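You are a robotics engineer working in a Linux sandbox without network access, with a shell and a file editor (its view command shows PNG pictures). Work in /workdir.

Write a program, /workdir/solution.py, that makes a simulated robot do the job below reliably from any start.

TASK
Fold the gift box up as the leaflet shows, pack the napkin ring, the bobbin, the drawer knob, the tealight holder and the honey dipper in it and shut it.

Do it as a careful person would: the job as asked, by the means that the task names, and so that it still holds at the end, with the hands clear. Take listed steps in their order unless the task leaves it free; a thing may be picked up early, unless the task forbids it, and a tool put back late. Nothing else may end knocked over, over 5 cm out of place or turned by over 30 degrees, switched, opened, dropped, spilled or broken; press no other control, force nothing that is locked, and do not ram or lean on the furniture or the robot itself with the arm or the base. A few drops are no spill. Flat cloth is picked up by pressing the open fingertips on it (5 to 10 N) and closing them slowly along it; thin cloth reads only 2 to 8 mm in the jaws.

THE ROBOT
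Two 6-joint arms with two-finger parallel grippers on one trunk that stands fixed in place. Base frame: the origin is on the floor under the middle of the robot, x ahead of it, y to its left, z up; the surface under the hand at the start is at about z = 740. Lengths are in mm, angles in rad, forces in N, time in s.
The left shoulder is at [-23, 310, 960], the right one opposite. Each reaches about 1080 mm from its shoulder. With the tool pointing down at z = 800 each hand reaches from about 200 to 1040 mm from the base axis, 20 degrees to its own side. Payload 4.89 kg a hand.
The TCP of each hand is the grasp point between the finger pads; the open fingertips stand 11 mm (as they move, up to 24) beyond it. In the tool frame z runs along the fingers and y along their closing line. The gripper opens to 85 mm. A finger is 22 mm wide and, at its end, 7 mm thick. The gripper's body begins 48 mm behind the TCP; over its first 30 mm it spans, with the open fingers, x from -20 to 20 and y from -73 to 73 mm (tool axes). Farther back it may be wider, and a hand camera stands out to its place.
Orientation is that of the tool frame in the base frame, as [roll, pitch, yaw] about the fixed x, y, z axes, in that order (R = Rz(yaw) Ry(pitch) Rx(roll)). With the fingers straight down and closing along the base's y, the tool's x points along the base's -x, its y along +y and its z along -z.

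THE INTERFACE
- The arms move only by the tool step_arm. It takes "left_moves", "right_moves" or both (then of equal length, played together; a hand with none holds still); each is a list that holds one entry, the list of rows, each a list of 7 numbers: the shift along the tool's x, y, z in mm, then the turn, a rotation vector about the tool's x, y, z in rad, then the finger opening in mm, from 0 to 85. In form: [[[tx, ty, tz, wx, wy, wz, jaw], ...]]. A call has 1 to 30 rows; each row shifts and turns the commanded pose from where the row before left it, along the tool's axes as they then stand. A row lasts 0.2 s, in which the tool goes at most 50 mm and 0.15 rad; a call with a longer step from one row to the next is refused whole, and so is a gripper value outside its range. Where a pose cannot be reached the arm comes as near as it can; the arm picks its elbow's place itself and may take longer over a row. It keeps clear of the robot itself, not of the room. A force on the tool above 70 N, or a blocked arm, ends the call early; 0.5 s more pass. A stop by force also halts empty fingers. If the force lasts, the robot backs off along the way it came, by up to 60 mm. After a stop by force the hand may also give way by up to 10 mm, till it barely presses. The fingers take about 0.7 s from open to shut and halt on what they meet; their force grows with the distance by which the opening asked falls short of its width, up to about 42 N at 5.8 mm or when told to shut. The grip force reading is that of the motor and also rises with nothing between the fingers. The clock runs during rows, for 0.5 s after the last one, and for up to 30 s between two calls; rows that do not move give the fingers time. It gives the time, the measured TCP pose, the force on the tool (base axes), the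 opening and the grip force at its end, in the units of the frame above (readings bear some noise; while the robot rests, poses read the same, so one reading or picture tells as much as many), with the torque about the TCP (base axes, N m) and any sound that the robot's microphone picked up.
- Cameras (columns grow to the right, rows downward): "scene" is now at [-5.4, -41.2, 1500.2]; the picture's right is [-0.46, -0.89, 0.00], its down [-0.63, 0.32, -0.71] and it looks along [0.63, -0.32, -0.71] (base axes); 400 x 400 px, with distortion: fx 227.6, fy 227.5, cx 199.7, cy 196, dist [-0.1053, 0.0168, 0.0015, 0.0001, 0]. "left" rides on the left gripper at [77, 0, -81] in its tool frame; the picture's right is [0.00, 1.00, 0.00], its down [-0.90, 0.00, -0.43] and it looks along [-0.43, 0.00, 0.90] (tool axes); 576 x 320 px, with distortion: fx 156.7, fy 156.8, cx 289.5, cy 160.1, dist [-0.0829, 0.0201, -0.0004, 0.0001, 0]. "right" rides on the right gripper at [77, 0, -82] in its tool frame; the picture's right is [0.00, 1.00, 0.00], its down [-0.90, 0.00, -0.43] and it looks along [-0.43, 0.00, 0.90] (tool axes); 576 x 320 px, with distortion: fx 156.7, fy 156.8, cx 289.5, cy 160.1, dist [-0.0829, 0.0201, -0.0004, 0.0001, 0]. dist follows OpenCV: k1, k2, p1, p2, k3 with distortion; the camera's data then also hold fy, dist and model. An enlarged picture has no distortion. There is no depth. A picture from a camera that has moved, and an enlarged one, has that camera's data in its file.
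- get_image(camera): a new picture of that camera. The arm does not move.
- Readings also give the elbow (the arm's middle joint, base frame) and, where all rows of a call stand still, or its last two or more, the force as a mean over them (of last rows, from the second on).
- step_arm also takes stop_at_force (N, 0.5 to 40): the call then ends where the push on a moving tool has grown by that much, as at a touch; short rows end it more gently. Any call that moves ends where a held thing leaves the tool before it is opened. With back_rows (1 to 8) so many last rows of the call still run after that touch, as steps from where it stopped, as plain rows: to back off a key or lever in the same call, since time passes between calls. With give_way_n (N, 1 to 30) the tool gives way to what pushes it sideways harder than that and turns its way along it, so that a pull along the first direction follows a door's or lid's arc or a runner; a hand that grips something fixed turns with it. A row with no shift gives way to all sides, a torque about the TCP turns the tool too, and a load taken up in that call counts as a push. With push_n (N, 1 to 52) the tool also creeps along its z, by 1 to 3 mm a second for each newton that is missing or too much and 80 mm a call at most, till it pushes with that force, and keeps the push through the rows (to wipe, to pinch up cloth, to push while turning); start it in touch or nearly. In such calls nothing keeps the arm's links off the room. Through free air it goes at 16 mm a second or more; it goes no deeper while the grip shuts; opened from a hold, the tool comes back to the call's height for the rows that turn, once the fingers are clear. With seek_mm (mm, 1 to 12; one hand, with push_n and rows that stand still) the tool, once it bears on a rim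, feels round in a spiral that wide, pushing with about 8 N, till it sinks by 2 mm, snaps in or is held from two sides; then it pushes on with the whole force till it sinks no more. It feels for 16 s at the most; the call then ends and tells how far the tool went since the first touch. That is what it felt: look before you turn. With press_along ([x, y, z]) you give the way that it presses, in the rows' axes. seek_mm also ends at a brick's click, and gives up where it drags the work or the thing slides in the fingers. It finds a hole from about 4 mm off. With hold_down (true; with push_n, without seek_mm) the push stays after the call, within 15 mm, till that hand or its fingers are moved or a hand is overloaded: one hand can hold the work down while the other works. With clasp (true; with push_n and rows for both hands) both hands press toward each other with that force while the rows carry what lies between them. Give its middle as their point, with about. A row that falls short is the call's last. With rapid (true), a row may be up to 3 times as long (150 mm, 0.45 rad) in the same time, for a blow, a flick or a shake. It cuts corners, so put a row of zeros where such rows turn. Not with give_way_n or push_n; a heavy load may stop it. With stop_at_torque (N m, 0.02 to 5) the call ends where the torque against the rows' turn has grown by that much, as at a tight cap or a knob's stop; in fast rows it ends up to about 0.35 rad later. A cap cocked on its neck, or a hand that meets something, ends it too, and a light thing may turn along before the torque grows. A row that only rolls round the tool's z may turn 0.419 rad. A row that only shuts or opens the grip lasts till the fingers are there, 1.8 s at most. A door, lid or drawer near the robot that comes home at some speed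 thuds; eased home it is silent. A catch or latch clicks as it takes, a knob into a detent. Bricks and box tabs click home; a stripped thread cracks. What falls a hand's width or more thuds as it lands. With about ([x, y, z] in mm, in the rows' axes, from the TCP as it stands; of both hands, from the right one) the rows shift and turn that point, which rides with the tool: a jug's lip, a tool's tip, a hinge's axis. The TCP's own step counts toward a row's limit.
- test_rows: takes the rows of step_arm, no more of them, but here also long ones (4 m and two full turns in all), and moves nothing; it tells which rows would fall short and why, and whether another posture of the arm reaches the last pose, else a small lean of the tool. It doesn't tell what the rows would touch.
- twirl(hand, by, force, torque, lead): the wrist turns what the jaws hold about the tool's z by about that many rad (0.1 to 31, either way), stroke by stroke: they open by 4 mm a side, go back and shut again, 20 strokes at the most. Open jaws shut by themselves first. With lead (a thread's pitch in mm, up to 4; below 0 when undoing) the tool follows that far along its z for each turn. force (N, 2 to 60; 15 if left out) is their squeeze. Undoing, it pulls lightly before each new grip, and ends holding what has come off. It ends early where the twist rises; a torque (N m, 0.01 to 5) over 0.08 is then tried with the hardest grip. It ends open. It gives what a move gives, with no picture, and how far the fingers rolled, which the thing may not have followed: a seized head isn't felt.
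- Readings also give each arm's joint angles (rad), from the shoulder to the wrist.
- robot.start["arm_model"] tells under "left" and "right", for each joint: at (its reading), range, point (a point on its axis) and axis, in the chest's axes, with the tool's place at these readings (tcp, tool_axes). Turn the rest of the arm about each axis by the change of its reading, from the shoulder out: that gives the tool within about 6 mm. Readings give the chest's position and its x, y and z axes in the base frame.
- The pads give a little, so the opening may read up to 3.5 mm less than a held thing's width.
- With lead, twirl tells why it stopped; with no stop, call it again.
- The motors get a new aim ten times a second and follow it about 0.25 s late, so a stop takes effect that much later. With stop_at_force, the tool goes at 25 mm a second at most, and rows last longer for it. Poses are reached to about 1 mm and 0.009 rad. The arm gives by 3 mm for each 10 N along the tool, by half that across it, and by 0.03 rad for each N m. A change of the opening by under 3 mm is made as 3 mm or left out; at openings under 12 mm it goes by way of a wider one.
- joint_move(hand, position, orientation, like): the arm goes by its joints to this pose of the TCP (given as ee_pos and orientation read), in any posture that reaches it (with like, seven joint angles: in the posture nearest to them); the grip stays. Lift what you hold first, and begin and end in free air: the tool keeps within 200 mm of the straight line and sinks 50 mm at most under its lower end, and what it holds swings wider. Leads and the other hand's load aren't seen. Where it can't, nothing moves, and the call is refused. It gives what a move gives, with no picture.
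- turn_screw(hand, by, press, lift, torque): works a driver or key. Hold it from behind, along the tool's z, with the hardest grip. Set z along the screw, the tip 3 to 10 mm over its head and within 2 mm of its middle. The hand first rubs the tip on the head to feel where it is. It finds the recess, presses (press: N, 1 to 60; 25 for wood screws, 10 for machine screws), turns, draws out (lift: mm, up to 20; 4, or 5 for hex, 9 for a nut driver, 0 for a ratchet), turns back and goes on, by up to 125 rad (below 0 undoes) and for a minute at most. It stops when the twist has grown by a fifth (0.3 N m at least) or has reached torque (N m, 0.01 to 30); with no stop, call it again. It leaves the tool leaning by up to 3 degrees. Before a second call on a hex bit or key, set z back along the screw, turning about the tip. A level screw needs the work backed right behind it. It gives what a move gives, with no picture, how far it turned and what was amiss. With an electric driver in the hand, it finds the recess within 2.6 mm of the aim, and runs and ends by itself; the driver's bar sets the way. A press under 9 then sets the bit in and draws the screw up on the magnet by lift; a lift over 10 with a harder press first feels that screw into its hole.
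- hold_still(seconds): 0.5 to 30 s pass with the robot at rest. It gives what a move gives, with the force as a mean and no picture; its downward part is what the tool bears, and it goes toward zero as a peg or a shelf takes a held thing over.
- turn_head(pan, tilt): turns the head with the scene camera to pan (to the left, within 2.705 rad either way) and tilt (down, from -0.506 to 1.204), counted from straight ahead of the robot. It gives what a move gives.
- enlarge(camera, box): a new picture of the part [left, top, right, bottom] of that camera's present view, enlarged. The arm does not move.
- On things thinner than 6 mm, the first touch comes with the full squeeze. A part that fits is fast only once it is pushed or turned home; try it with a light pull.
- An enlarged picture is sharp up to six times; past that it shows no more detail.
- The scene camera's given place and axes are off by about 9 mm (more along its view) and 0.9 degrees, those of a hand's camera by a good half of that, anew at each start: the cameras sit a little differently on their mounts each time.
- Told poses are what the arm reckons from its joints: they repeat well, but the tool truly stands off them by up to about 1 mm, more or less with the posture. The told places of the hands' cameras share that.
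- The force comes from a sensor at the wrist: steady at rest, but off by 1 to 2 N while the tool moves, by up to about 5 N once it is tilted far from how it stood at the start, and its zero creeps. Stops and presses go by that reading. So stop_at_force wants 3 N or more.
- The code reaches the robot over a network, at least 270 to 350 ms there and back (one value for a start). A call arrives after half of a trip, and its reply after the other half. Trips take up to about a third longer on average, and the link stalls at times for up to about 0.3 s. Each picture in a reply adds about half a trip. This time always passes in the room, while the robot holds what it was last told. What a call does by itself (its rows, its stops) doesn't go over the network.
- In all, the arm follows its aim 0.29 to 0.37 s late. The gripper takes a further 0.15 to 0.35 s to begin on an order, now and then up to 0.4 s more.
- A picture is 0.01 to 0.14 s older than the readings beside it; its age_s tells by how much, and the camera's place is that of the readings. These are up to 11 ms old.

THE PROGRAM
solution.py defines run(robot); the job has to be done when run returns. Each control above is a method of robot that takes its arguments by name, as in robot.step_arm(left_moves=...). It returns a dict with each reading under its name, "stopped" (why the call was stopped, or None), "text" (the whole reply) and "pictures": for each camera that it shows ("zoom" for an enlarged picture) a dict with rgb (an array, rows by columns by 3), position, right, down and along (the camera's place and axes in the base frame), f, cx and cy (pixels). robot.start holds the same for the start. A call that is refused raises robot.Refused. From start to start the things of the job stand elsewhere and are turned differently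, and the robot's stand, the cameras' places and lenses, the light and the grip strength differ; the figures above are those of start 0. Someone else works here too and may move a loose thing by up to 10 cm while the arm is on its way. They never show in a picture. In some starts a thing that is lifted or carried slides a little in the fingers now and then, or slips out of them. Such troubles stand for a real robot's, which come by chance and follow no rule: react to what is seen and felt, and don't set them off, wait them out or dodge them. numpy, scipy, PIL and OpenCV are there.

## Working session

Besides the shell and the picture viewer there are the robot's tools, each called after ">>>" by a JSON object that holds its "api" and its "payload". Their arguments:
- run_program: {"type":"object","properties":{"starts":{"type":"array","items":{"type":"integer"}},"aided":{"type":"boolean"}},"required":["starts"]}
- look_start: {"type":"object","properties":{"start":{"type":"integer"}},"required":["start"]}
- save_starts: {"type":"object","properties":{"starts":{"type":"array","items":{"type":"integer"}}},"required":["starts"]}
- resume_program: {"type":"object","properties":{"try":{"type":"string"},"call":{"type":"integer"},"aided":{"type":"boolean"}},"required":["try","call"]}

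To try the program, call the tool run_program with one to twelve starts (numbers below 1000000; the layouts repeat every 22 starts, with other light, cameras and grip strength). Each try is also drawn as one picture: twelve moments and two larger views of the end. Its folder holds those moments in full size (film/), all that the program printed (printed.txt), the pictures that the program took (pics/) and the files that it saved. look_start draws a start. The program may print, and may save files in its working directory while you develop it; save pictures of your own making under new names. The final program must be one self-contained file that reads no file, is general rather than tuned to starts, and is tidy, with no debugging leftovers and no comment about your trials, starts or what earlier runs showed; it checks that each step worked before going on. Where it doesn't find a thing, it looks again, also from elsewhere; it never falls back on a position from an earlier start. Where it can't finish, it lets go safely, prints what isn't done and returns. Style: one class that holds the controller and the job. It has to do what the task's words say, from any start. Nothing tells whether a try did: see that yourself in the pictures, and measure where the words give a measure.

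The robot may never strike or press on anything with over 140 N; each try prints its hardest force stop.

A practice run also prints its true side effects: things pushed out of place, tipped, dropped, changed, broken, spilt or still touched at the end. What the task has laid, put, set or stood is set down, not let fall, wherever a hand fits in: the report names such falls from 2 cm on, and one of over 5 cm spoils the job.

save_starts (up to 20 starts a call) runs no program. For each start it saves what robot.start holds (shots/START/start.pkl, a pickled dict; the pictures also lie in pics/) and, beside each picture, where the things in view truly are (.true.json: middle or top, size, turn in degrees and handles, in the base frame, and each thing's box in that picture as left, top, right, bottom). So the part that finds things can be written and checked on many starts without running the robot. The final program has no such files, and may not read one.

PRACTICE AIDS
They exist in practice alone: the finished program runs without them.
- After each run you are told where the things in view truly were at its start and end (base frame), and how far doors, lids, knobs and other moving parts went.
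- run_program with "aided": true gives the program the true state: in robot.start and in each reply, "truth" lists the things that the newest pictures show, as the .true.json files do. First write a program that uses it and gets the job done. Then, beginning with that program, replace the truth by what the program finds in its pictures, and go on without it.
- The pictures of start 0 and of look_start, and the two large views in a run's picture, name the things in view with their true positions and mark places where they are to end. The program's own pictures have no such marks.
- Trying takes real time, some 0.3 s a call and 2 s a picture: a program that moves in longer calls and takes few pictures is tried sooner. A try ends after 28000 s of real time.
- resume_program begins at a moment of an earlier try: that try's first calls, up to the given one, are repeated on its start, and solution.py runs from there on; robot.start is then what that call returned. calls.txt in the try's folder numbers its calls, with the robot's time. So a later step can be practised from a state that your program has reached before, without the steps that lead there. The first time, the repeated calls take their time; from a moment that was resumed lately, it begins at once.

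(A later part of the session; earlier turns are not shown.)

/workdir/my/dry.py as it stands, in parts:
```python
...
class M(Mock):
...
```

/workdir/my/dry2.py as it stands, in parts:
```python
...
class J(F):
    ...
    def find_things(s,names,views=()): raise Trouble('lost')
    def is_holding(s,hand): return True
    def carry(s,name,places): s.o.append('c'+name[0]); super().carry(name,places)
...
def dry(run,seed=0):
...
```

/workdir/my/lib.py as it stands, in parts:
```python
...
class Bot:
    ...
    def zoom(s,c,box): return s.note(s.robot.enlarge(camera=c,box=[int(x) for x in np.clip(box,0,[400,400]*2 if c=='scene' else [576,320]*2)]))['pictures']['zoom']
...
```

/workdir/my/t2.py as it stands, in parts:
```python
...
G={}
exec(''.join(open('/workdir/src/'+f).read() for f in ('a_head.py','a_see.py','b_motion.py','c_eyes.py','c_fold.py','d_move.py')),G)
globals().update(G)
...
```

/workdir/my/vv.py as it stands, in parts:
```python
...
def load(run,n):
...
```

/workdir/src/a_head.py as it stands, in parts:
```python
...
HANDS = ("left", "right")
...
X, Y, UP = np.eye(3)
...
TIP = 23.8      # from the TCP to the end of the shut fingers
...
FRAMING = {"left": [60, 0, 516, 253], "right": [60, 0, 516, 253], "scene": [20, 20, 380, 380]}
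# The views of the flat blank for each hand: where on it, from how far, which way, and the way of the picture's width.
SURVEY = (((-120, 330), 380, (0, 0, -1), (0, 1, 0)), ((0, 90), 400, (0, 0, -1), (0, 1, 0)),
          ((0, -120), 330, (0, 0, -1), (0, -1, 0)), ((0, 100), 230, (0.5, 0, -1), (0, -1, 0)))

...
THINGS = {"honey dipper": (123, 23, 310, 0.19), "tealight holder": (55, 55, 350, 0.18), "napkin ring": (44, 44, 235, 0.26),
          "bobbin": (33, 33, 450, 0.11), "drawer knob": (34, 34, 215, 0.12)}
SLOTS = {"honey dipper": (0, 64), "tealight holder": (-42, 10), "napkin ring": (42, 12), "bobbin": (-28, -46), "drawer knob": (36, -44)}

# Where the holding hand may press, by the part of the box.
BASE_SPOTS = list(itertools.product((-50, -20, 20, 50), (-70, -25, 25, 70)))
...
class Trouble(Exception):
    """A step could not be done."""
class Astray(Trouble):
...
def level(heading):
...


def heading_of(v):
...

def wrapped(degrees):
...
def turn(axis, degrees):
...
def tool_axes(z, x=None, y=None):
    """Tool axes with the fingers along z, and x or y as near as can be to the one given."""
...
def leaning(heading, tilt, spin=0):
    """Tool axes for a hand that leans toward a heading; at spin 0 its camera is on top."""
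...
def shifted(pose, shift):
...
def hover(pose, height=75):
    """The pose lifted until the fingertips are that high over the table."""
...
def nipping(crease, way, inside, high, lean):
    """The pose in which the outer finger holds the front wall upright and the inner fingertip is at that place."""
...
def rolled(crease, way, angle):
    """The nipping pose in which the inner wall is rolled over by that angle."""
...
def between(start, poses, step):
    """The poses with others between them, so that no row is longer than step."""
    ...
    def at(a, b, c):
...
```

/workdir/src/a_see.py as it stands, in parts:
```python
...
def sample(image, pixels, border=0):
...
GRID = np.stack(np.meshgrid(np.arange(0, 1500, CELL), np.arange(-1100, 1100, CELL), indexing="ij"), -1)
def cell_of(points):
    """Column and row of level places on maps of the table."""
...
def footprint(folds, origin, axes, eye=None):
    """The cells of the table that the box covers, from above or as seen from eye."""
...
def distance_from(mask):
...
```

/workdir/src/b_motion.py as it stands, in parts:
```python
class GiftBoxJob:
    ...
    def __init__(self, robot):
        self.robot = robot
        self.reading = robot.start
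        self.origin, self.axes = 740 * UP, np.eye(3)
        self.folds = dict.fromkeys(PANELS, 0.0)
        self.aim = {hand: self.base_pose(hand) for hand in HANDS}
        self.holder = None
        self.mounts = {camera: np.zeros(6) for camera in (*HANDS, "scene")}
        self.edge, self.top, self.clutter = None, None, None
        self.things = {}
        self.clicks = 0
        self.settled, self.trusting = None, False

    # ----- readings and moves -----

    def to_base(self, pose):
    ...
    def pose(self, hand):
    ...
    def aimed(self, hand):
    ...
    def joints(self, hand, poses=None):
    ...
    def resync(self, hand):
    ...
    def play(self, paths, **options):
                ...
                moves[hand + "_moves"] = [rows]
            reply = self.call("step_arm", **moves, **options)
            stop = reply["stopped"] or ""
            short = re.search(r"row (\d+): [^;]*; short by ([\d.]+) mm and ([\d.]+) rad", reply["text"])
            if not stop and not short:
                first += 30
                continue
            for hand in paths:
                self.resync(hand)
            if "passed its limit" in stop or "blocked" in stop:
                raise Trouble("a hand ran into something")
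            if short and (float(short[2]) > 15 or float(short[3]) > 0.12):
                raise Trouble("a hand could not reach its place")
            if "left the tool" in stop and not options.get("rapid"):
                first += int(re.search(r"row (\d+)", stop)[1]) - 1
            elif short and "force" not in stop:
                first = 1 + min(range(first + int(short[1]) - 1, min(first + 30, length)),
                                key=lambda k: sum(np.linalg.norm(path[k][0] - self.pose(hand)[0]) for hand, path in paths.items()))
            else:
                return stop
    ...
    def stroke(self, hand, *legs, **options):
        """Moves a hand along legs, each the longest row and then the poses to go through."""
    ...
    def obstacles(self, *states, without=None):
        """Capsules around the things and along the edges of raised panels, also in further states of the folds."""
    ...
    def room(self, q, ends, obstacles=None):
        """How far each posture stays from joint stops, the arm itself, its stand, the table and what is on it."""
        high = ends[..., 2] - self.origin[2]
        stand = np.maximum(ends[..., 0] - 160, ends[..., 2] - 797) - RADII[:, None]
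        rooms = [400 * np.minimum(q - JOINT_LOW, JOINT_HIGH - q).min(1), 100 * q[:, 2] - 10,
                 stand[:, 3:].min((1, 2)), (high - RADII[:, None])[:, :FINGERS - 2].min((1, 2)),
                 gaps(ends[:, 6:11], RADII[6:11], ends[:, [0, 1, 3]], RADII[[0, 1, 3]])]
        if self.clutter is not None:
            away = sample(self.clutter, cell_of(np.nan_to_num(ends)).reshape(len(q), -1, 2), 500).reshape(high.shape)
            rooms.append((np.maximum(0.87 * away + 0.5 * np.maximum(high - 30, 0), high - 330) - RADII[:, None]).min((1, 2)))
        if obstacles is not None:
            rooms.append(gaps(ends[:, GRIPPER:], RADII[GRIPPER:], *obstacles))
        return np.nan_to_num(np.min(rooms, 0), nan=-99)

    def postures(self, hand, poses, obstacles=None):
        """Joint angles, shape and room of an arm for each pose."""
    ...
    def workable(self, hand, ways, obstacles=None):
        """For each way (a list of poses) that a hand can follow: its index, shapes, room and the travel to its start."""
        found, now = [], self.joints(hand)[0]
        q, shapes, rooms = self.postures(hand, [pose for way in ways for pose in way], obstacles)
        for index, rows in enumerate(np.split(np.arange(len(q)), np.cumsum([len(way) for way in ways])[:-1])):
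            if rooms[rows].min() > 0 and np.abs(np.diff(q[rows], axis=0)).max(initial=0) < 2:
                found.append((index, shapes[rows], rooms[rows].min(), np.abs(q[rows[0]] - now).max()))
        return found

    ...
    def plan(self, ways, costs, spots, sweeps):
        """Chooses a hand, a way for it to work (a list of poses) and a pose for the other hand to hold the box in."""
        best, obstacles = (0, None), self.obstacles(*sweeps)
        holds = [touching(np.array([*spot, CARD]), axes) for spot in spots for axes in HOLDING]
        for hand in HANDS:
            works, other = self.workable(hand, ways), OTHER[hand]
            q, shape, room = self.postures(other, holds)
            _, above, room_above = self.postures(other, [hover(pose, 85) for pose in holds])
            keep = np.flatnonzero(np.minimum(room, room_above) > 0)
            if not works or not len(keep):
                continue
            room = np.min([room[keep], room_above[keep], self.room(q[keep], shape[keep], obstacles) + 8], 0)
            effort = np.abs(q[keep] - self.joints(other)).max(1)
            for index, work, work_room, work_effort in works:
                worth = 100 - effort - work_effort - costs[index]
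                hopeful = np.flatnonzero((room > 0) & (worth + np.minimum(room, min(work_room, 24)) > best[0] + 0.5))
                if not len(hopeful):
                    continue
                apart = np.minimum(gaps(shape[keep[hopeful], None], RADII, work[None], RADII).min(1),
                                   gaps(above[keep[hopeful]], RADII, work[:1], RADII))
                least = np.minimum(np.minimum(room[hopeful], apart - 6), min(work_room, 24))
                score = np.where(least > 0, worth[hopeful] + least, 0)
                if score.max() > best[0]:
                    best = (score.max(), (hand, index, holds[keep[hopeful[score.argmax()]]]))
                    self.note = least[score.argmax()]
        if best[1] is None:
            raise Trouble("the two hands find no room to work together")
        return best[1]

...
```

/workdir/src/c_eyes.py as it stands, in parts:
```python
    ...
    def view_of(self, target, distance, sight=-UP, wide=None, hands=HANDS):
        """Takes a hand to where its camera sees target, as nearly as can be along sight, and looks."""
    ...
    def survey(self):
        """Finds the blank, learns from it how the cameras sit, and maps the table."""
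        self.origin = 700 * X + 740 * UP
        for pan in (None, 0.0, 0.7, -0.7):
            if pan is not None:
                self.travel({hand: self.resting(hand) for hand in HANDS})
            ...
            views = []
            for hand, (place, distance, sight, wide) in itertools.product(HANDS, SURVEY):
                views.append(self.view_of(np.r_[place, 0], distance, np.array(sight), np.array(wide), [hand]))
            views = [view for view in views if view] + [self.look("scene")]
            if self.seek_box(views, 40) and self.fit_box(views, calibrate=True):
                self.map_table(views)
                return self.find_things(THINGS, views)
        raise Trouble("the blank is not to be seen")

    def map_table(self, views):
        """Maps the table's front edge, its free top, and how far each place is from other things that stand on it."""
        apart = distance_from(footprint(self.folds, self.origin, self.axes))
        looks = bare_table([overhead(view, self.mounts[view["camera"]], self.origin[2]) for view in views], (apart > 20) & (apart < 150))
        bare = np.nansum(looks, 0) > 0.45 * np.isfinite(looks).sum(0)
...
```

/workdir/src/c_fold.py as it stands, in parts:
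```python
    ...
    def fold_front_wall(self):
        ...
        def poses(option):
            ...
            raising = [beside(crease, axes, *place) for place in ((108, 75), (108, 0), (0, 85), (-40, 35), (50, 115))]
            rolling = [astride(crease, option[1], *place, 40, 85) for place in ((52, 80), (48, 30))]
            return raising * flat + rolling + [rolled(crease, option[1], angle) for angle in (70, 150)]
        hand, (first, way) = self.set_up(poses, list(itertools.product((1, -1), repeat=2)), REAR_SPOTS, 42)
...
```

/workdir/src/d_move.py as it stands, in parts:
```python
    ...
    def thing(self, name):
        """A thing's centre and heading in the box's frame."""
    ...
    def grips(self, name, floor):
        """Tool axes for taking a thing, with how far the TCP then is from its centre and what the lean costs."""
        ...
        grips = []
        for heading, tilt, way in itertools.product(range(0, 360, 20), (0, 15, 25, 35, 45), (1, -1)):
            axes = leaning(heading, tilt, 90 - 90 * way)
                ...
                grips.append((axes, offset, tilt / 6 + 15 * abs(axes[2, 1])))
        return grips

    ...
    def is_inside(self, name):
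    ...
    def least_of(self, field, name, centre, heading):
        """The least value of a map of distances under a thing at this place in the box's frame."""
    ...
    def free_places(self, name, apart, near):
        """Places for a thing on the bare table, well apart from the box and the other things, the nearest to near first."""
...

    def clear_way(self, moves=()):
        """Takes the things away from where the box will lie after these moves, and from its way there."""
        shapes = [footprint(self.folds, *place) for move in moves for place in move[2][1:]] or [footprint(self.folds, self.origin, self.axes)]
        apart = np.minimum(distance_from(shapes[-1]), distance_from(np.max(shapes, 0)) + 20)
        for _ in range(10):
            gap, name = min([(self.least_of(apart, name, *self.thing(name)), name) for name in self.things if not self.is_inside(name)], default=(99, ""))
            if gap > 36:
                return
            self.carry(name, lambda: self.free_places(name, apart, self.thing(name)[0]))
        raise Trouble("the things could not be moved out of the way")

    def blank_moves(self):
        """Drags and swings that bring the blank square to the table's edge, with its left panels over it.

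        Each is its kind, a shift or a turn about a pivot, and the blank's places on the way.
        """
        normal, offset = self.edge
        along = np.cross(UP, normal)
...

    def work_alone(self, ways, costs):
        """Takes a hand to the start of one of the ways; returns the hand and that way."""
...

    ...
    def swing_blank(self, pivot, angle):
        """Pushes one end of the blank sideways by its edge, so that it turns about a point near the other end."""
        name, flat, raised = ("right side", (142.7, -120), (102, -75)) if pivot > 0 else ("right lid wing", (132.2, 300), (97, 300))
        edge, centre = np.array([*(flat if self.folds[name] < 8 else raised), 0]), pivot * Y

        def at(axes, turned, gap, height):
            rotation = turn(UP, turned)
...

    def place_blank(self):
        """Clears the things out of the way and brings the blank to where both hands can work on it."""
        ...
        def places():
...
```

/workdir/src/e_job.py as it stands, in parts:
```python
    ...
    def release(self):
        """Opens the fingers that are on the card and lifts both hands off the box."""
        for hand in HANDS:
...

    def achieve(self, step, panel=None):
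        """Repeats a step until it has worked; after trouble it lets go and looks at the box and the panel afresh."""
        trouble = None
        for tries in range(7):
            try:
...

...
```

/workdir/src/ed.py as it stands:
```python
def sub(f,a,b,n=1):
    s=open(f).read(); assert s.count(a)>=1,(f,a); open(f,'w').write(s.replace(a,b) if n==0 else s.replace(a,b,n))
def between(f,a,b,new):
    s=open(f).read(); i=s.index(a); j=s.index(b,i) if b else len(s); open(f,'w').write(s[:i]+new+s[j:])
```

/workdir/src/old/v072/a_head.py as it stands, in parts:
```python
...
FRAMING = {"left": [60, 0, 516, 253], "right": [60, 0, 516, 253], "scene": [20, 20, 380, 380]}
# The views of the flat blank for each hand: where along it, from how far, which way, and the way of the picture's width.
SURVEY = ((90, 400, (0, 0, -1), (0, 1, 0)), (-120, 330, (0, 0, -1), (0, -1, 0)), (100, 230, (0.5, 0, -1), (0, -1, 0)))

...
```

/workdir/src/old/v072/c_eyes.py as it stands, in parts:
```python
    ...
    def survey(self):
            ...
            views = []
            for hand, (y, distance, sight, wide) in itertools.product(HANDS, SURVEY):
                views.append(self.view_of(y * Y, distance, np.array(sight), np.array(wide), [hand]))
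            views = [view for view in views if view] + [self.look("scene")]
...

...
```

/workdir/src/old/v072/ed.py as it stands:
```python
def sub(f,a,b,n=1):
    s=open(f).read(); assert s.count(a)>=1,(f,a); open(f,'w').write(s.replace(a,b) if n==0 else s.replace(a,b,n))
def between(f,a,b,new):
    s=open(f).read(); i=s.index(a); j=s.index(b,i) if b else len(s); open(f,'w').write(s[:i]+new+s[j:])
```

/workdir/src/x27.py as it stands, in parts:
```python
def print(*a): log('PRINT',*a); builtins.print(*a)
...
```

View /workdir/my/a.png

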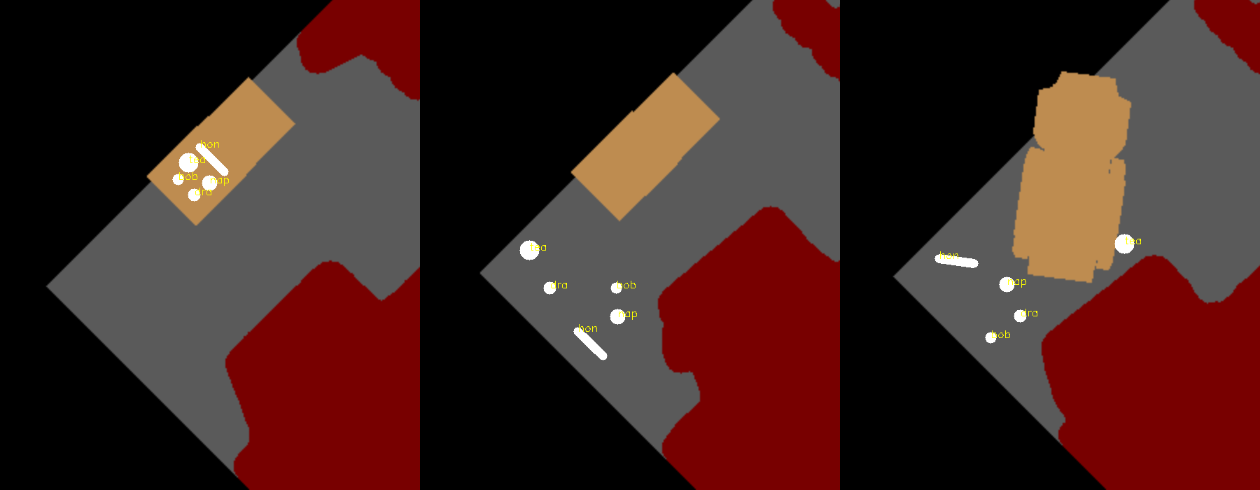

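```bash
cd /workdir/src; python3 - <<'EOF'
from ed import *
sub('b_motion.py','100 * q[:, 2] - 10,','100 * q[:, 2] ** 2 - 3,')
sub('c_fold.py','''for place in ((52, 80), (48, 30))]
            return raising * flat + rolling + [rolled(crease, option[1], angle) for angle in (70, 150)]''','''for place in ((52, 80), (48, 30), (34, 23))]
            return raising * flat + rolling + [rolled(crease, option[1], 70), nipping(crease, option[1], 11, 18, -19)]''')
# survey: one more look at where the lid will lie
sub('a_head.py','''SURVEY = (((-120, 330), 380, (0, 0, -1), (0, 1, 0)), ((0, 90), 400, (0, 0, -1), (0, 1, 0)),
          ((0, -120), 330, (0, 0, -1), (0, -1, 0)), ((0, 100), 230, (0.5, 0, -1), (0, -1, 0)))''','''SURVEY = ((90, 400, (0, 0, -1), (0, 1, 0)), (-120, 330, (0, 0, -1), (0, -1, 0)), (100, 230, (0.5, 0, -1), (0, -1, 0)))''')
sub('a_head.py','where on it, from how far','where along it, from how far')
sub('c_eyes.py','''            for hand, (place, distance, sight, wide) in itertools.product(HANDS, SURVEY):
                views.append(self.view_of(np.r_[place, 0], distance,''','''            for hand, (y, distance, sight, wide) in itertools.product(HANDS, SURVEY):
                views.append(self.view_of(y * Y, distance,''')
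sub('c_eyes.py','''                self.map_table(views)
                return self.find_things(THINGS, views)
''','''                self.map_table(views)
                along = np.cross(UP, self.edge[0])
                for far in (330, 560):    # the table where the lid will lie, and behind it
                    target = (self.workplace() + far * along + 40 * self.edge[0] - self.origin) @ self.axes
                    views += [view for view in [self.view_of(target, 400, wide=along @ self.axes)] if view]
                self.map_table(views)
                return self.find_things(THINGS, views)
''')
between('d_move.py','''    def blank_moves(''','''    def work_alone(''','''    def workplace(self):
        """The place for the box's base: where both hands reach it, with its left panels over the table's edge."""
        normal, offset = self.edge
        return (offset + 88) * normal - (135 + 140 * normal[1]) * np.cross(UP, normal) + self.origin[2] * UP

    def swing_point(self, pivot):
        """The point of the blank's right edge that, when pushed, turns it about the pivot."""
        name = "right side" if pivot > 0 else "right lid wing"
        flat, raised = SWINGS[pivot]
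        return np.array([*(flat if self.folds[name] < 8 else raised), 0])

    def blank_moves(self):
        """Drags and swings that bring the blank square to the table's edge at the workplace.

        Each is its kind, a shift or a turn about a pivot, and the blank's places on the way.
        """
        normal, offset = self.edge
        along, goal = np.cross(UP, normal), self.workplace()
        origin, axes, moves = self.origin, self.axes, []

        def allowed(places):
            overlap = [(footprint(self.folds, *place) * (self.clutter < 12)).sum() for place in places]
            return max(overlap) <= overlap[0] + 15 and (places[-1][0] + 75 * places[-1][1][:, 1]) @ normal - offset > 58
        for _ in range(8):
            front, rear = ((origin + y * axes[:, 1] - goal) @ normal for y in (-100, 286))
            slide = (goal - origin) @ along - np.clip((goal - origin) @ along, -12, 12)
            square = abs(front - rear) < 16 or self.folds["back wall"] > 10
            inward = (goal - origin) @ normal if square else -min(front, rear)
            options = [("drag", shift, [(origin + k * shift, axes) for k in (0, 0.3, 0.6, 1)])
                       for shift in (inward * normal + slide * along, inward * normal, slide * along, inward * normal / 2)
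                       if abs(shift @ normal) > (7 if square else 20) or abs(shift @ along) > 15]
            skew = wrapped(heading_of(normal) - heading_of(axes[:, 0]))
            for angle, pivot in itertools.product(np.clip(skew, -24, 24) * np.array([1, 0.5]), SWINGS):
                finger = origin + axes @ (self.swing_point(pivot) + 23 * X)
                if not square and (pivot > 0) == (front > rear) and sample(self.clutter, cell_of(finger)[None, None]) > 38:
                    turned = [turn(UP, k * angle) @ axes for k in (0, 0.3, 0.6, 1)]
                    options.append(("swing", (pivot, angle), [(origin + pivot * (axes - new)[:, 1], new) for new in turned]))
            move = next((option for option in options if allowed(option[2])), None)
            if move is None:
                break
            moves.append(move)
            origin, axes = move[2][-1]
        return moves

''')
between('d_move.py','''        name, flat, raised = ("right side", (142.7''','''        def at(axes, turned''','''        edge, centre = self.swing_point(pivot), pivot * Y

''')
sub('a_head.py','''# Where the holding hand''','''# Pivots along the blank, each with the point of its right edge to push on while that is flat and once it is raised.
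SWINGS = {286: ((142.7, -120), (102, -75)), 360: ((144.6, -60), (102, -60)), -100: ((132.2, 300), (97, 300))}
# Where the holding hand''')
sub('a_head.py','''"drawer knob": (36, -44)}

# Pivots''','''"drawer knob": (36, -44)}
# Pivots''')
between('d_move.py','''        for heading, tilt, way in itertools.product(range(0, 360, 20), (0, 15, 25, 35, 45)''','''        return grips''','''        lengthwise, slides = level(self.thing(name)[1]), (0, 30, -30) if length > width else (0,)
        for heading, tilt, way in itertools.product(range(0, 360, 20), (0, 15, 25, 35, 45, 58), (1, -1)):
            axes = leaning(heading, tilt, 90 - 90 * way)
            if length > width:
                axes = tool_axes(axes[:, 2], x=way * lengthwise)
            if abs(axes[2, 1]) < 0.45 and (tilt or (heading == 0 if length > width else way > 0)):
                tip = floor + 2.5 + 11 * abs(axes[2, 0]) + (width / 2 + 12) * abs(axes[2, 1])
                aim = floor + (10 if length > width else 15)
                offset = (aim - 13) * UP + axes[:, 2] * ((tip - aim) / axes[2, 2] - TIP)
                cost = tilt / 6 + 15 * abs(axes[2, 1]) + 10 * (tilt > 45 or abs(axes[2, 1]) > 0.35)
                grips += [(axes, offset + slide * lengthwise, cost + abs(slide) / 3) for slide in slides]
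''')
EOF
cd /workdir/my; cat > t10.py <<'EOF'
exec(open('/workdir/my/dry2.py').read().split("if __name__")[0])
np.set_printoptions(precision=2,suppress=True,linewidth=200)
s=J(M()); s.__dict__.update(pickle.load(open('/tmp/st2.pkl','rb')))
name='honey dipper'; centre,heading=s.thing(name); grips=s.grips(name,0)
takes=[(centre+o,a,47) for a,o,_ in grips]
for h in HANDS:
    for i,_,r,e in s.workable(h,[[hover(p,85),p] for p in takes],s.obstacles(without=name)): print(h,round(r),grips[i][1],grips[i][0][2],round(grips[i][2]))
EOF
python3 t10.py | head -40;  python3 dry2.py "[0]" 073_start{8,11,12}
```

```text
left 5 [-13.97  11.72  23.05] [ 0.4   0.41 -0.82] 22
left 20 [-43.97  11.72  23.05] [ 0.4   0.41 -0.82] 32
left 5 [-13.97  11.72  23.05] [-0.4  -0.41 -0.82] 22
left 20 [-43.97  11.72  23.05] [-0.4  -0.41 -0.82] 32
left 9 [-52.41   8.16  20.85] [ 0.63  0.32 -0.71] 22
left 2 [-52.41   8.16  20.85] [-0.63 -0.32 -0.71] 22
073_start8 0 edge 45.0 520 D156 S7 | depth 88 along -221 skew -0 | ch ct cn cb cd t=549
073_start11 0 edge 45.0 514 ch D31 S-24 | depth 93 along -249 skew 1 | FW[('right', array([ 0.49408532,         na] ch ct cn cb cd t=540
073_start12 0 edge 45.0 514 ct S-24 RS[neither hand can work there] | depth 226 along -239 skew 37 | ct D35 S-24 D44 S-13 ch ct cn cb cd t=577
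```

```bash
cd /workdir/my; cat > t10.py <<'EOF'
exec(open('/workdir/my/dry2.py').read().split("if __name__")[0])
np.set_printoptions(precision=2,suppress=True,linewidth=200)
def wrap(name):
    f=getattr(J,name)
    def g(s,*a):
        try: return f(s,*a)
        except Trouble:
            print(name,a[1:] if name=='choose' else a)
            if name=='choose':
                for h in HANDS:
                    for w in a[0]: print(h,s.postures(h,w)[2].round(),s.postures(h,w[:2],s.obstacles())[2].round(),s.postures(h,w)[0][:,2])
                print(sample(s.clutter,cell_of(s.to_base(a[0][0][1])[0])[None,None]))
            raise
        except AssertionError as e:
            print(e,(e.args[0][2]-s.origin)@s.axes); print(traceback.format_exc()[-1900:][:900]); raise
    setattr(J,name,g)
for n in ('choose','swing_blank','fold_front_wall'): wrap(n)
for a in sys.argv[1:]: print(dry(a))
EOF
python3 t10.py 073_start{11,12}
```

```text
('right', array([ 0.49,   nan,   nan,   nan,  1.32, -1.21]), array([710.3 , 151.71, 869.59])) [   0.   -146.26  129.59]
Traceback (most recent call last):
  File "/workdir/my/t10.py", line 6, in g
    try: return f(s,*a)
                ~^^^^^^
  File "<string>", line 1180, in fold_front_wall
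  File "<string>", line 28, in roll_inner_wall
  File "<string>", line 1213, in roll_inner_wall
  File "<string>", line 26, in stroke
  File "<string>", line 656, in stroke
  File "<string>", line 626, in play
  File "<string>", line 603, in call
  File "<string>", line 10, in step_arm
  File "<string>", line 24, in step_arm
AssertionError: ('right', array([ 0.49,   nan,   nan,   nan,  1.32, -1.21]), array([710.3 , 151.71, 869.59]))

edge 45.0 514 ch D31 S-24 | depth 93 along -249 skew 1 | FW[('right', array([ 0.49,   nan,   nan,   ] ch ct cn cb cd t=540
choose ([np.float64(0.0), np.float64(0.0), np.float64(6.840402866513373), np.float64(6.840402866513373), np.float64(6.840402866513373), np.float64(6.840402866513373)],)
left [45.  7. 75. 84.] [45. -1.] [1.18 1.23 1.21 1.14]
left [53. 20. 75. 84.] [47. -1.] [1.18 1.23 1.21 1.14]
left [ 16. -22.  50.  36.] [ 16. -22.] [0.64 0.72 0.73 0.62]
left [31. -7. 50. 36.] [31. -7.] [0.64 0.72 0.73 0.62]
left [56. 25. 56. 82.] [47. -9.] [1.54 1.56 1.52 1.49]
left [56. 25. 56. 82.] [47. -9.] [1.54 1.56 1.52 1.49]
right [-99. -99. -99. -99.] [-99. -99.] [nan nan nan nan]
right [-99. -99. -99. -99.] [-99. -99.] [nan nan nan nan]
right [-99. -99. -99. -99.] [-99. -99.] [nan nan nan nan]
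right [-99. -99. -99. -99.] [-99. -99.] [nan nan nan nan]
right [-99. -99. -99. -99.] [-99. -99.] [nan nan nan nan]
right [-99. -99. -99. -99.] [-99. -99.] [nan nan nan nan]
[[39.47]]
swing_blank (286, np.float64(-24.0))
edge 45.0 514 ct S-24 RS[neither hand can work there] | depth 226 along -239 skew 37 | ct D35 S-24 D44 S-13 ch ct cn cb cd t=577
```

```bash
cd /workdir/src; python3 - <<'EOF'
from ed import *
sub('c_fold.py','''            return raising * flat + rolling + [''','''            turning = between(raising[-1], rolling[:1], 100)[2::3]
            return (raising + turning) * flat + rolling + [''')
between('d_move.py','''    def clear_way(''','''    def workplace(''','''    def clear_way(self, moves=()):
        """Takes the things away from where the box will lie after these moves, and from its way there."""
        now = footprint(self.folds, self.origin, self.axes)
        shapes = [footprint(self.folds, *place) for move in moves for place in move[2][1:]] or [now]
        apart = np.minimum(distance_from(shapes[-1]), distance_from(np.max(shapes, 0)) + 20)
        for kind, amount, ((origin, axes), *_) in moves:
            if kind == "swing":
                finger = origin + axes @ (self.swing_point(amount[0]) + 23 * X)
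                apart = np.minimum(apart, np.linalg.norm(GRID - finger[:2], axis=-1).astype(np.float32))
        for _ in range(10):
            gap, name = min([(self.least_of(apart, name, *self.thing(name)), name) for name in self.things if not self.is_inside(name)], default=(99, ""))
            if gap > 36:
                return
            self.carry(name, lambda: self.free_places(name, np.minimum(apart, distance_from(now) + 20), self.thing(name)[0]))
        raise Trouble("the things could not be moved out of the way")

''')
EOF
cd /workdir/my; python3 dry2.py "[0,1]" 073_start{11,12} 072_start{1,2,5} > /tmp/a.txt 2>&1 & cd /workdir/my; python3 dry2.py "[0,1]" 072_start{10,19} 068_start0 064_start{4,16} > /tmp/b.txt 2>&1; wait; cat /tmp/a.txt /tmp/b.txt
```

```text
073_start11 0 edge 45.0 514 ch D31 S-24 | depth 93 along -249 skew 1 | ch ct cn cb cd t=569
073_start11 1 edge 45.0 514 ch D31 S-24 D8 | depth 88 along -245 skew 1 | ch ct cn cb cd t=581
073_start12 0 edge 45.0 514 ct S-24 D56 S-13 | depth 88 along -253 skew -0 | ch ct cn cb cd t=587
073_start12 1 edge 45.0 514 ct S-24 D56 S-14 | depth 89 along -253 skew -0 | ch ct cn cb cd t=587
072_start1 0 edge 45.0 622 ct cn cb D139 S-12 D98 | depth 242 along -246 skew 33 | LS[the two hands find no room to work toget] RFE[('left', array([-0.14137967,  1.41095693] LFE6/11(1s) RBE[the two hands find no room to work toget] LBE[the two hands find no room to work toget] FW[the two hands find no room to work toget] BW[the two hands find no room to work toget] ch ct cn cb cd L[the two hands find no room to shut the l] t=403
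072_start1 1 edge 45.0 622 ct cn cb D139 ch S-24 D119 S-24 D15 | depth 88 along -245 skew 0 | ch ct cn cb cd t=685
072_start2 0 edge 45.0 520 cb D128 S-13 | depth 88 along -230 skew 0 | ch ct cn cb cd t=566
072_start2 1 edge 45.0 520 cb D128 S-15 | depth 90 along -228 skew 0 | ch ct cn cb cd t=565
072_start5 0 edge 45.0 572 D97 S22 | depth 88 along -214 skew 0 | ch ct cn cb cd t=561
072_start5 1 edge 45.0 572 D97 S21 D12 | depth 88 along -220 skew 0 | ch ct cn cb cd t=571
072_start10 0 edge 45.0 572 cn ch D149 S-23 | depth 88 along -244 skew 0 | ch ct cn cb cd t=604
072_start10 1 edge 45.0 572 cn ch D149 S-24 | depth 92 along -243 skew 0 | ch ct cn cb cd t=604
072_start19 0 edge 1.5 460 D160 S3 | depth 88 along -150 skew 0 | ch ct cn cb cd L99/4(0s) t=511
072_start19 1 edge 1.5 460 D160 D11 | depth 87 along -139 skew -2 | ch ct cn cb cd L99/4(0s) t=514
068_start0 0 edge 1.5 460 D95 S-10 | depth 88 along -155 skew 0 | ch ct cn cb cd L99/4(0s) t=512
068_start0 1 edge 1.5 460 D95 S-11 | depth 86 along -149 skew -0 | ch ct cn cb cd L99/4(0s) t=511
064_start4 0 edge 0.5 468 D58 S-22 D37 | depth 88 along -148 skew -0 | ch ct cn cb cd L99/4(0s) t=525
064_start4 1 edge 0.5 468 D58 S-22 D37 | depth 84 along -146 skew 1 | ch ct cn cb cd L99/4(0s) t=525
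064_start16 0 edge 45.0 520 cb ch D138 S-8 | depth 88 along -249 skew -0 | ch ct cn cb cd t=586
064_start16 1 edge 45.0 520 cb ch D138 S-10 | depth 90 along -247 skew -0 | ch ct cn cb cd t=587
```

```bash
cd /workdir/src; python3 - <<'EOF'
from ed import *
between('d_move.py','''    def blank_moves(''','''    def work_alone(''','''    def misplacement(self, origin, axes):
        """For the blank at this place: how far it has to go inward, along the table's edge and round; 0 where it is near enough."""
        normal, goal = self.edge[0], self.workplace()
        skew = wrapped(heading_of(normal) - heading_of(axes[:, 0]))
        skew *= abs(skew) > 2.4 and self.folds["back wall"] < 10
        inward = (goal - origin - (286 * (skew < 0) - 100 * (skew > 0)) * axes[:, 1]) @ normal
        slide = (goal - origin) @ np.cross(UP, normal)
        return inward * (abs(inward) > (20 if skew else 7)), (slide - 12 * np.sign(slide)) * (abs(slide) > 27), skew

    def moves_from(self, origin, axes):
        """The drags and swings that the blank has room for at this place.

        Each is its kind, a shift or a turn about a pivot, and the blank's places on the way.
        """
        normal, offset = self.edge
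        inward, slide, skew = self.misplacement(origin, axes)
        shifts = {(inward, slide), (inward, 0), (0, slide), (inward / 2, 0), (-35, 0), (0, 60), (0, -60)} - {(0, 0)}
        shifts = [a * normal + b * np.cross(UP, normal) for a, b in shifts]
        moves = [("drag", shift, [(origin + k * shift, axes) for k in (0, 0.3, 0.6, 1)]) for shift in shifts]
        for angle, pivot in itertools.product(np.clip(skew, -24, 24) * np.array([1, 0.5]), SWINGS):
            finger = origin + axes @ (self.swing_point(pivot) + 23 * X)
            if pivot * skew < 0 and sample(self.clutter, cell_of(finger)[None, None]) > 38:
                turned = [turn(UP, k * angle) @ axes for k in (0, 0.3, 0.6, 1)]
                moves.append(("swing", (pivot, angle), [(origin + pivot * (axes - new)[:, 1], new) for new in turned]))

        def allowed(places):
            overlap = [(footprint(self.folds, *place) * (self.clutter < 12)).sum() for place in places]
            return max(overlap) <= overlap[0] + 15 and (places[-1][0] + 75 * places[-1][1][:, 1]) @ normal - offset > 58
        return [move for move in moves if allowed(move[2])]

    def blank_moves(self):
        """A short series of moves that brings the blank square to the workplace, or as near as can be."""
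        def end_of(moves):
            return moves[-1][2][-1] if moves else (self.origin, self.axes)

        def to_go(moves):
            inward, slide, skew = self.misplacement(*end_of(moves))
            return np.sqrt(np.hypot(inward, slide) / 60) + np.sqrt(abs(skew) / 10)
        waiting, tried = [[]], []
        while waiting and len(tried) < 40 and (not tried or to_go(tried[-1])):
            waiting.sort(key=lambda moves: 0.7 * len(moves) + to_go(moves))
            tried.append(waiting.pop(0))
            waiting += [tried[-1] + [move] for move in self.moves_from(*end_of(tried[-1]))]
        return min(tried, key=lambda moves: 0.1 * len(moves) + to_go(moves))

''')
EOF
cd /workdir/my; cat > t11.py <<'EOF'
exec(open('/workdir/my/dry2.py').read().split("if __name__")[0])
J.steps=lambda s:[0,('fold the right side',lambda:(s.place_blank(),1),None)]
for a in sys.argv[2:]:
    for seed in eval(sys.argv[1]): print(a,seed,dry(a,seed),flush=True)
EOF
python3 t11.py "[0,1]" 073_start{3,6,7,8,11,12,13,14,17,18} > /tmp/a.txt 2>&1 & cd /workdir/my; python3 t11.py "[0,1]" 072_start{1,2,5,10,19} 073_start2{0,1} 068_start0 064_start{4,16} > /tmp/b.txt 2>&1; wait; cat /tmp/a.txt /tmp/b.txt | cut -c5-
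```

```text
start3 0 edge 45.0 520 cn ch D147 S6 | depth 88 along -245 skew 0 | t=68
start3 1 edge 45.0 520 cn ch D147 S5 D6 | depth 94 along -241 skew 0 | t=79
start6 0 edge 45.0 520 D180 S19 | depth 88 along -241 skew -0 | t=34
start6 1 edge 45.0 520 D180 S17 D15 | depth 88 along -235 skew 0 | t=46
start7 0 edge 45.0 520 ch D126 S9 | depth 88 along -245 skew -0 | t=50
start7 1 edge 45.0 520 ch D126 S8 D11 | depth 88 along -240 skew 0 | t=62
start8 0 edge 45.0 520 D156 S7 | depth 88 along -221 skew -0 | t=31
start8 1 edge 45.0 520 D156 S6 D7 | depth 94 along -216 skew 0 | t=43
start11 0 edge 45.0 514 S-24 D20 | depth 88 along -231 skew 1 | t=32
start11 1 edge 45.0 514 S-24 D20 | depth 89 along -230 skew 1 | t=32
start12 0 edge 45.0 514 ct S-24 D56 S-13 | depth 88 along -253 skew -0 | t=70
start12 1 edge 45.0 514 ct S-24 D56 S-14 | depth 89 along -253 skew -0 | t=70
start13 0 edge 45.0 520 ch cb D235 S-5 | depth 88 along -236 skew 0 | t=68
start13 1 edge 45.0 520 ch cb D235 S-8 | depth 91 along -231 skew 0 | t=69
start14 0 edge 45.0 518 ch D108 S-15 | depth 88 along -232 skew 0 | t=51
start14 1 edge 45.0 518 ch D108 S-16 | depth 89 along -231 skew 0 | t=52
start17 0 edge 45.0 518 ct D98 S-6 | depth 88 along -224 skew -0 | t=48
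start17 1 edge 45.0 518 ct D98 S-7 | depth 89 along -222 skew 0 | t=48
start18 0 edge 45.0 524 cn D162 S24 | depth 90 along -212 skew -1 | t=54
start18 1 edge 45.0 524 cn D162 S23 D14 | depth 88 along -208 skew 0 | t=66
start1 0 edge 45.0 622 ct cb cn S-12 S-12 D115 S-21 | depth 88 along -240 skew 0 | t=121
start1 1 edge 45.0 622 ct cb cn S-12 S-12 D115 S-22 | depth 90 along -240 skew 0 | t=122
start2 0 edge 45.0 520 cb D128 S-13 | depth 88 along -230 skew 0 | t=50
start2 1 edge 45.0 520 cb D128 S-15 | depth 90 along -228 skew 0 | t=50
start5 0 edge 45.0 572 S22 D99 | depth 88 along -222 skew 0 | t=33
start5 1 edge 45.0 572 S22 D99 | depth 95 along -219 skew 1 | t=33
start10 0 edge 45.0 572 cn ch D149 S-23 | depth 88 along -244 skew 0 | t=73
start10 1 edge 45.0 572 cn ch D149 S-24 | depth 92 along -243 skew 0 | t=73
start19 0 edge 1.5 460 D160 S3 | depth 88 along -150 skew 0 | t=32
start19 1 edge 1.5 460 D160 D11 | depth 87 along -139 skew -2 | t=30
start20 0 edge 45.0 520 S-12 D6 | depth 94 along -237 skew -0 | t=28
start20 1 edge 45.0 520 S-12 D6 | depth 94 along -237 skew 0 | t=28
start21 0 edge 45.0 568 S12 D47 | depth 88 along -246 skew 0 | t=29
start21 1 edge 45.0 568 S12 D47 | depth 91 along -245 skew 1 | t=29
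start0 0 edge 1.5 460 D95 S-10 | depth 88 along -155 skew 0 | t=29
start0 1 edge 1.5 460 D95 S-11 | depth 86 along -149 skew -0 | t=30
start4 0 edge 0.5 468 D58 S-22 D37 | depth 88 along -148 skew -0 | t=45
start4 1 edge 0.5 468 D58 S-22 D37 | depth 84 along -146 skew 1 | t=45
start16 0 edge 45.0 520 cb ch D138 S-8 | depth 88 along -249 skew -0 | t=69
start16 1 edge 45.0 520 cb ch D138 S-10 | depth 90 along -247 skew -0 | t=69
```

```bash
cd /workdir/src; python3 - <<'EOF'
from ed import *
sub('b_motion.py','''        self.settled, self.trusting = None, False
''','''        self.settled, self.trusting = None, False
        self.whim, self.dice = 0, np.random.default_rng(0)    # after a failure the choice of postures is varied
''')
sub('b_motion.py','''                found.append((index, shapes[rows], rooms[rows].min(), np.abs(q[rows[0]] - now).max()))''',
'''                effort = np.abs(q[rows[0]] - now).max() + self.whim * self.dice.random()
                found.append((index, shapes[rows], rooms[rows].min(), effort))''')
sub('b_motion.py','''            effort = np.abs(q[keep] - self.joints(other)).max(1)
''','''            effort = np.abs(q[keep] - self.joints(other)).max(1) + self.whim * self.dice.random(len(keep))
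''')
sub('e_job.py','''                trouble = None
                if step():''','''                trouble, self.whim = None, 2.5 * tries
                if step():''')
sub('e_job.py','''            self.resync(hand)
            if self.reading[hand + "_opening"] > 1.5:''','''            self.resync(hand)
            if self.is_holding(hand):
                self.stroke(hand, (5, shifted(self.aimed(hand), (20 - self.pose(hand)[0][2]) * UP)), stop_at_force=4)
            if self.reading[hand + "_opening"] > 1.5:''')
sub('e_job.py','''"""Opens the fingers that are on the card and lifts both hands off the box."""''','''"""Sets down what a hand holds, opens the fingers that are on the card and lifts both hands off the box."""''')
EOF
./go.sh x27.py; ls /workdir/my/*.png /workdir/*.png 2>/dev/null | head -30; ls /workdir/runs/00[1-4]*/pics | head -40
```

```text
/workdir/my/072_start1.png
/workdir/my/072_start3.png
/workdir/my/a.png
/workdir/my/b.png
/workdir/my/hand0.png
/workdir/my/hand1.png
/workdir/my/hand2.png
/workdir/my/hand3.png
/workdir/my/map0.png
/workdir/my/map1.png
/workdir/my/scene0.png
/workdir/my/scene1.png
/workdir/runs/003_start5/pics:
000_left.json
000_left.png
000_right.json
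000_right.png
000_scene.json
000_scene.png
001_zoom.json
001_zoom.png
002_zoom.json
002_zoom.png
003_zoom.json
003_zoom.png
004_zoom.json
004_zoom.png
005_zoom.json
005_zoom.png
006_zoom.json
006_zoom.png

/workdir/runs/004_start9/pics:
000_left.json
000_left.png
000_right.json
000_right.png
000_scene.json
000_scene.png
003_left.json
003_left.png
004_zoom.json
004_zoom.png
007_left.json
007_left.png
008_zoom.json
008_zoom.png
010_left.json
010_left.png
011_zoom.json
011_zoom.png
015_left.json
```

```bash
cd /workdir/runs; python3 - <<'EOF'
import cv2,glob,numpy as np
fs=sorted(glob.glob('003_start5/pics/*zoom.png'))+sorted(glob.glob('004_start9/pics/*zoom.png'))[:3]
ims=[cv2.resize(cv2.imread(f),(400,400)) for f in fs]; ims+=[ims[0]*0]*(-len(ims)%3)
cv2.imwrite('../my/a.png',np.vstack([np.hstack(ims[i:i+3]) for i in range(0,len(ims),3)])); print(fs)
EOF
```

```text
['003_start5/pics/001_zoom.png', '003_start5/pics/002_zoom.png', '003_start5/pics/003_zoom.png', '003_start5/pics/004_zoom.png', '003_start5/pics/005_zoom.png', '003_start5/pics/006_zoom.png', '004_start9/pics/004_zoom.png', '004_start9/pics/008_zoom.png', '004_start9/pics/011_zoom.png']
```

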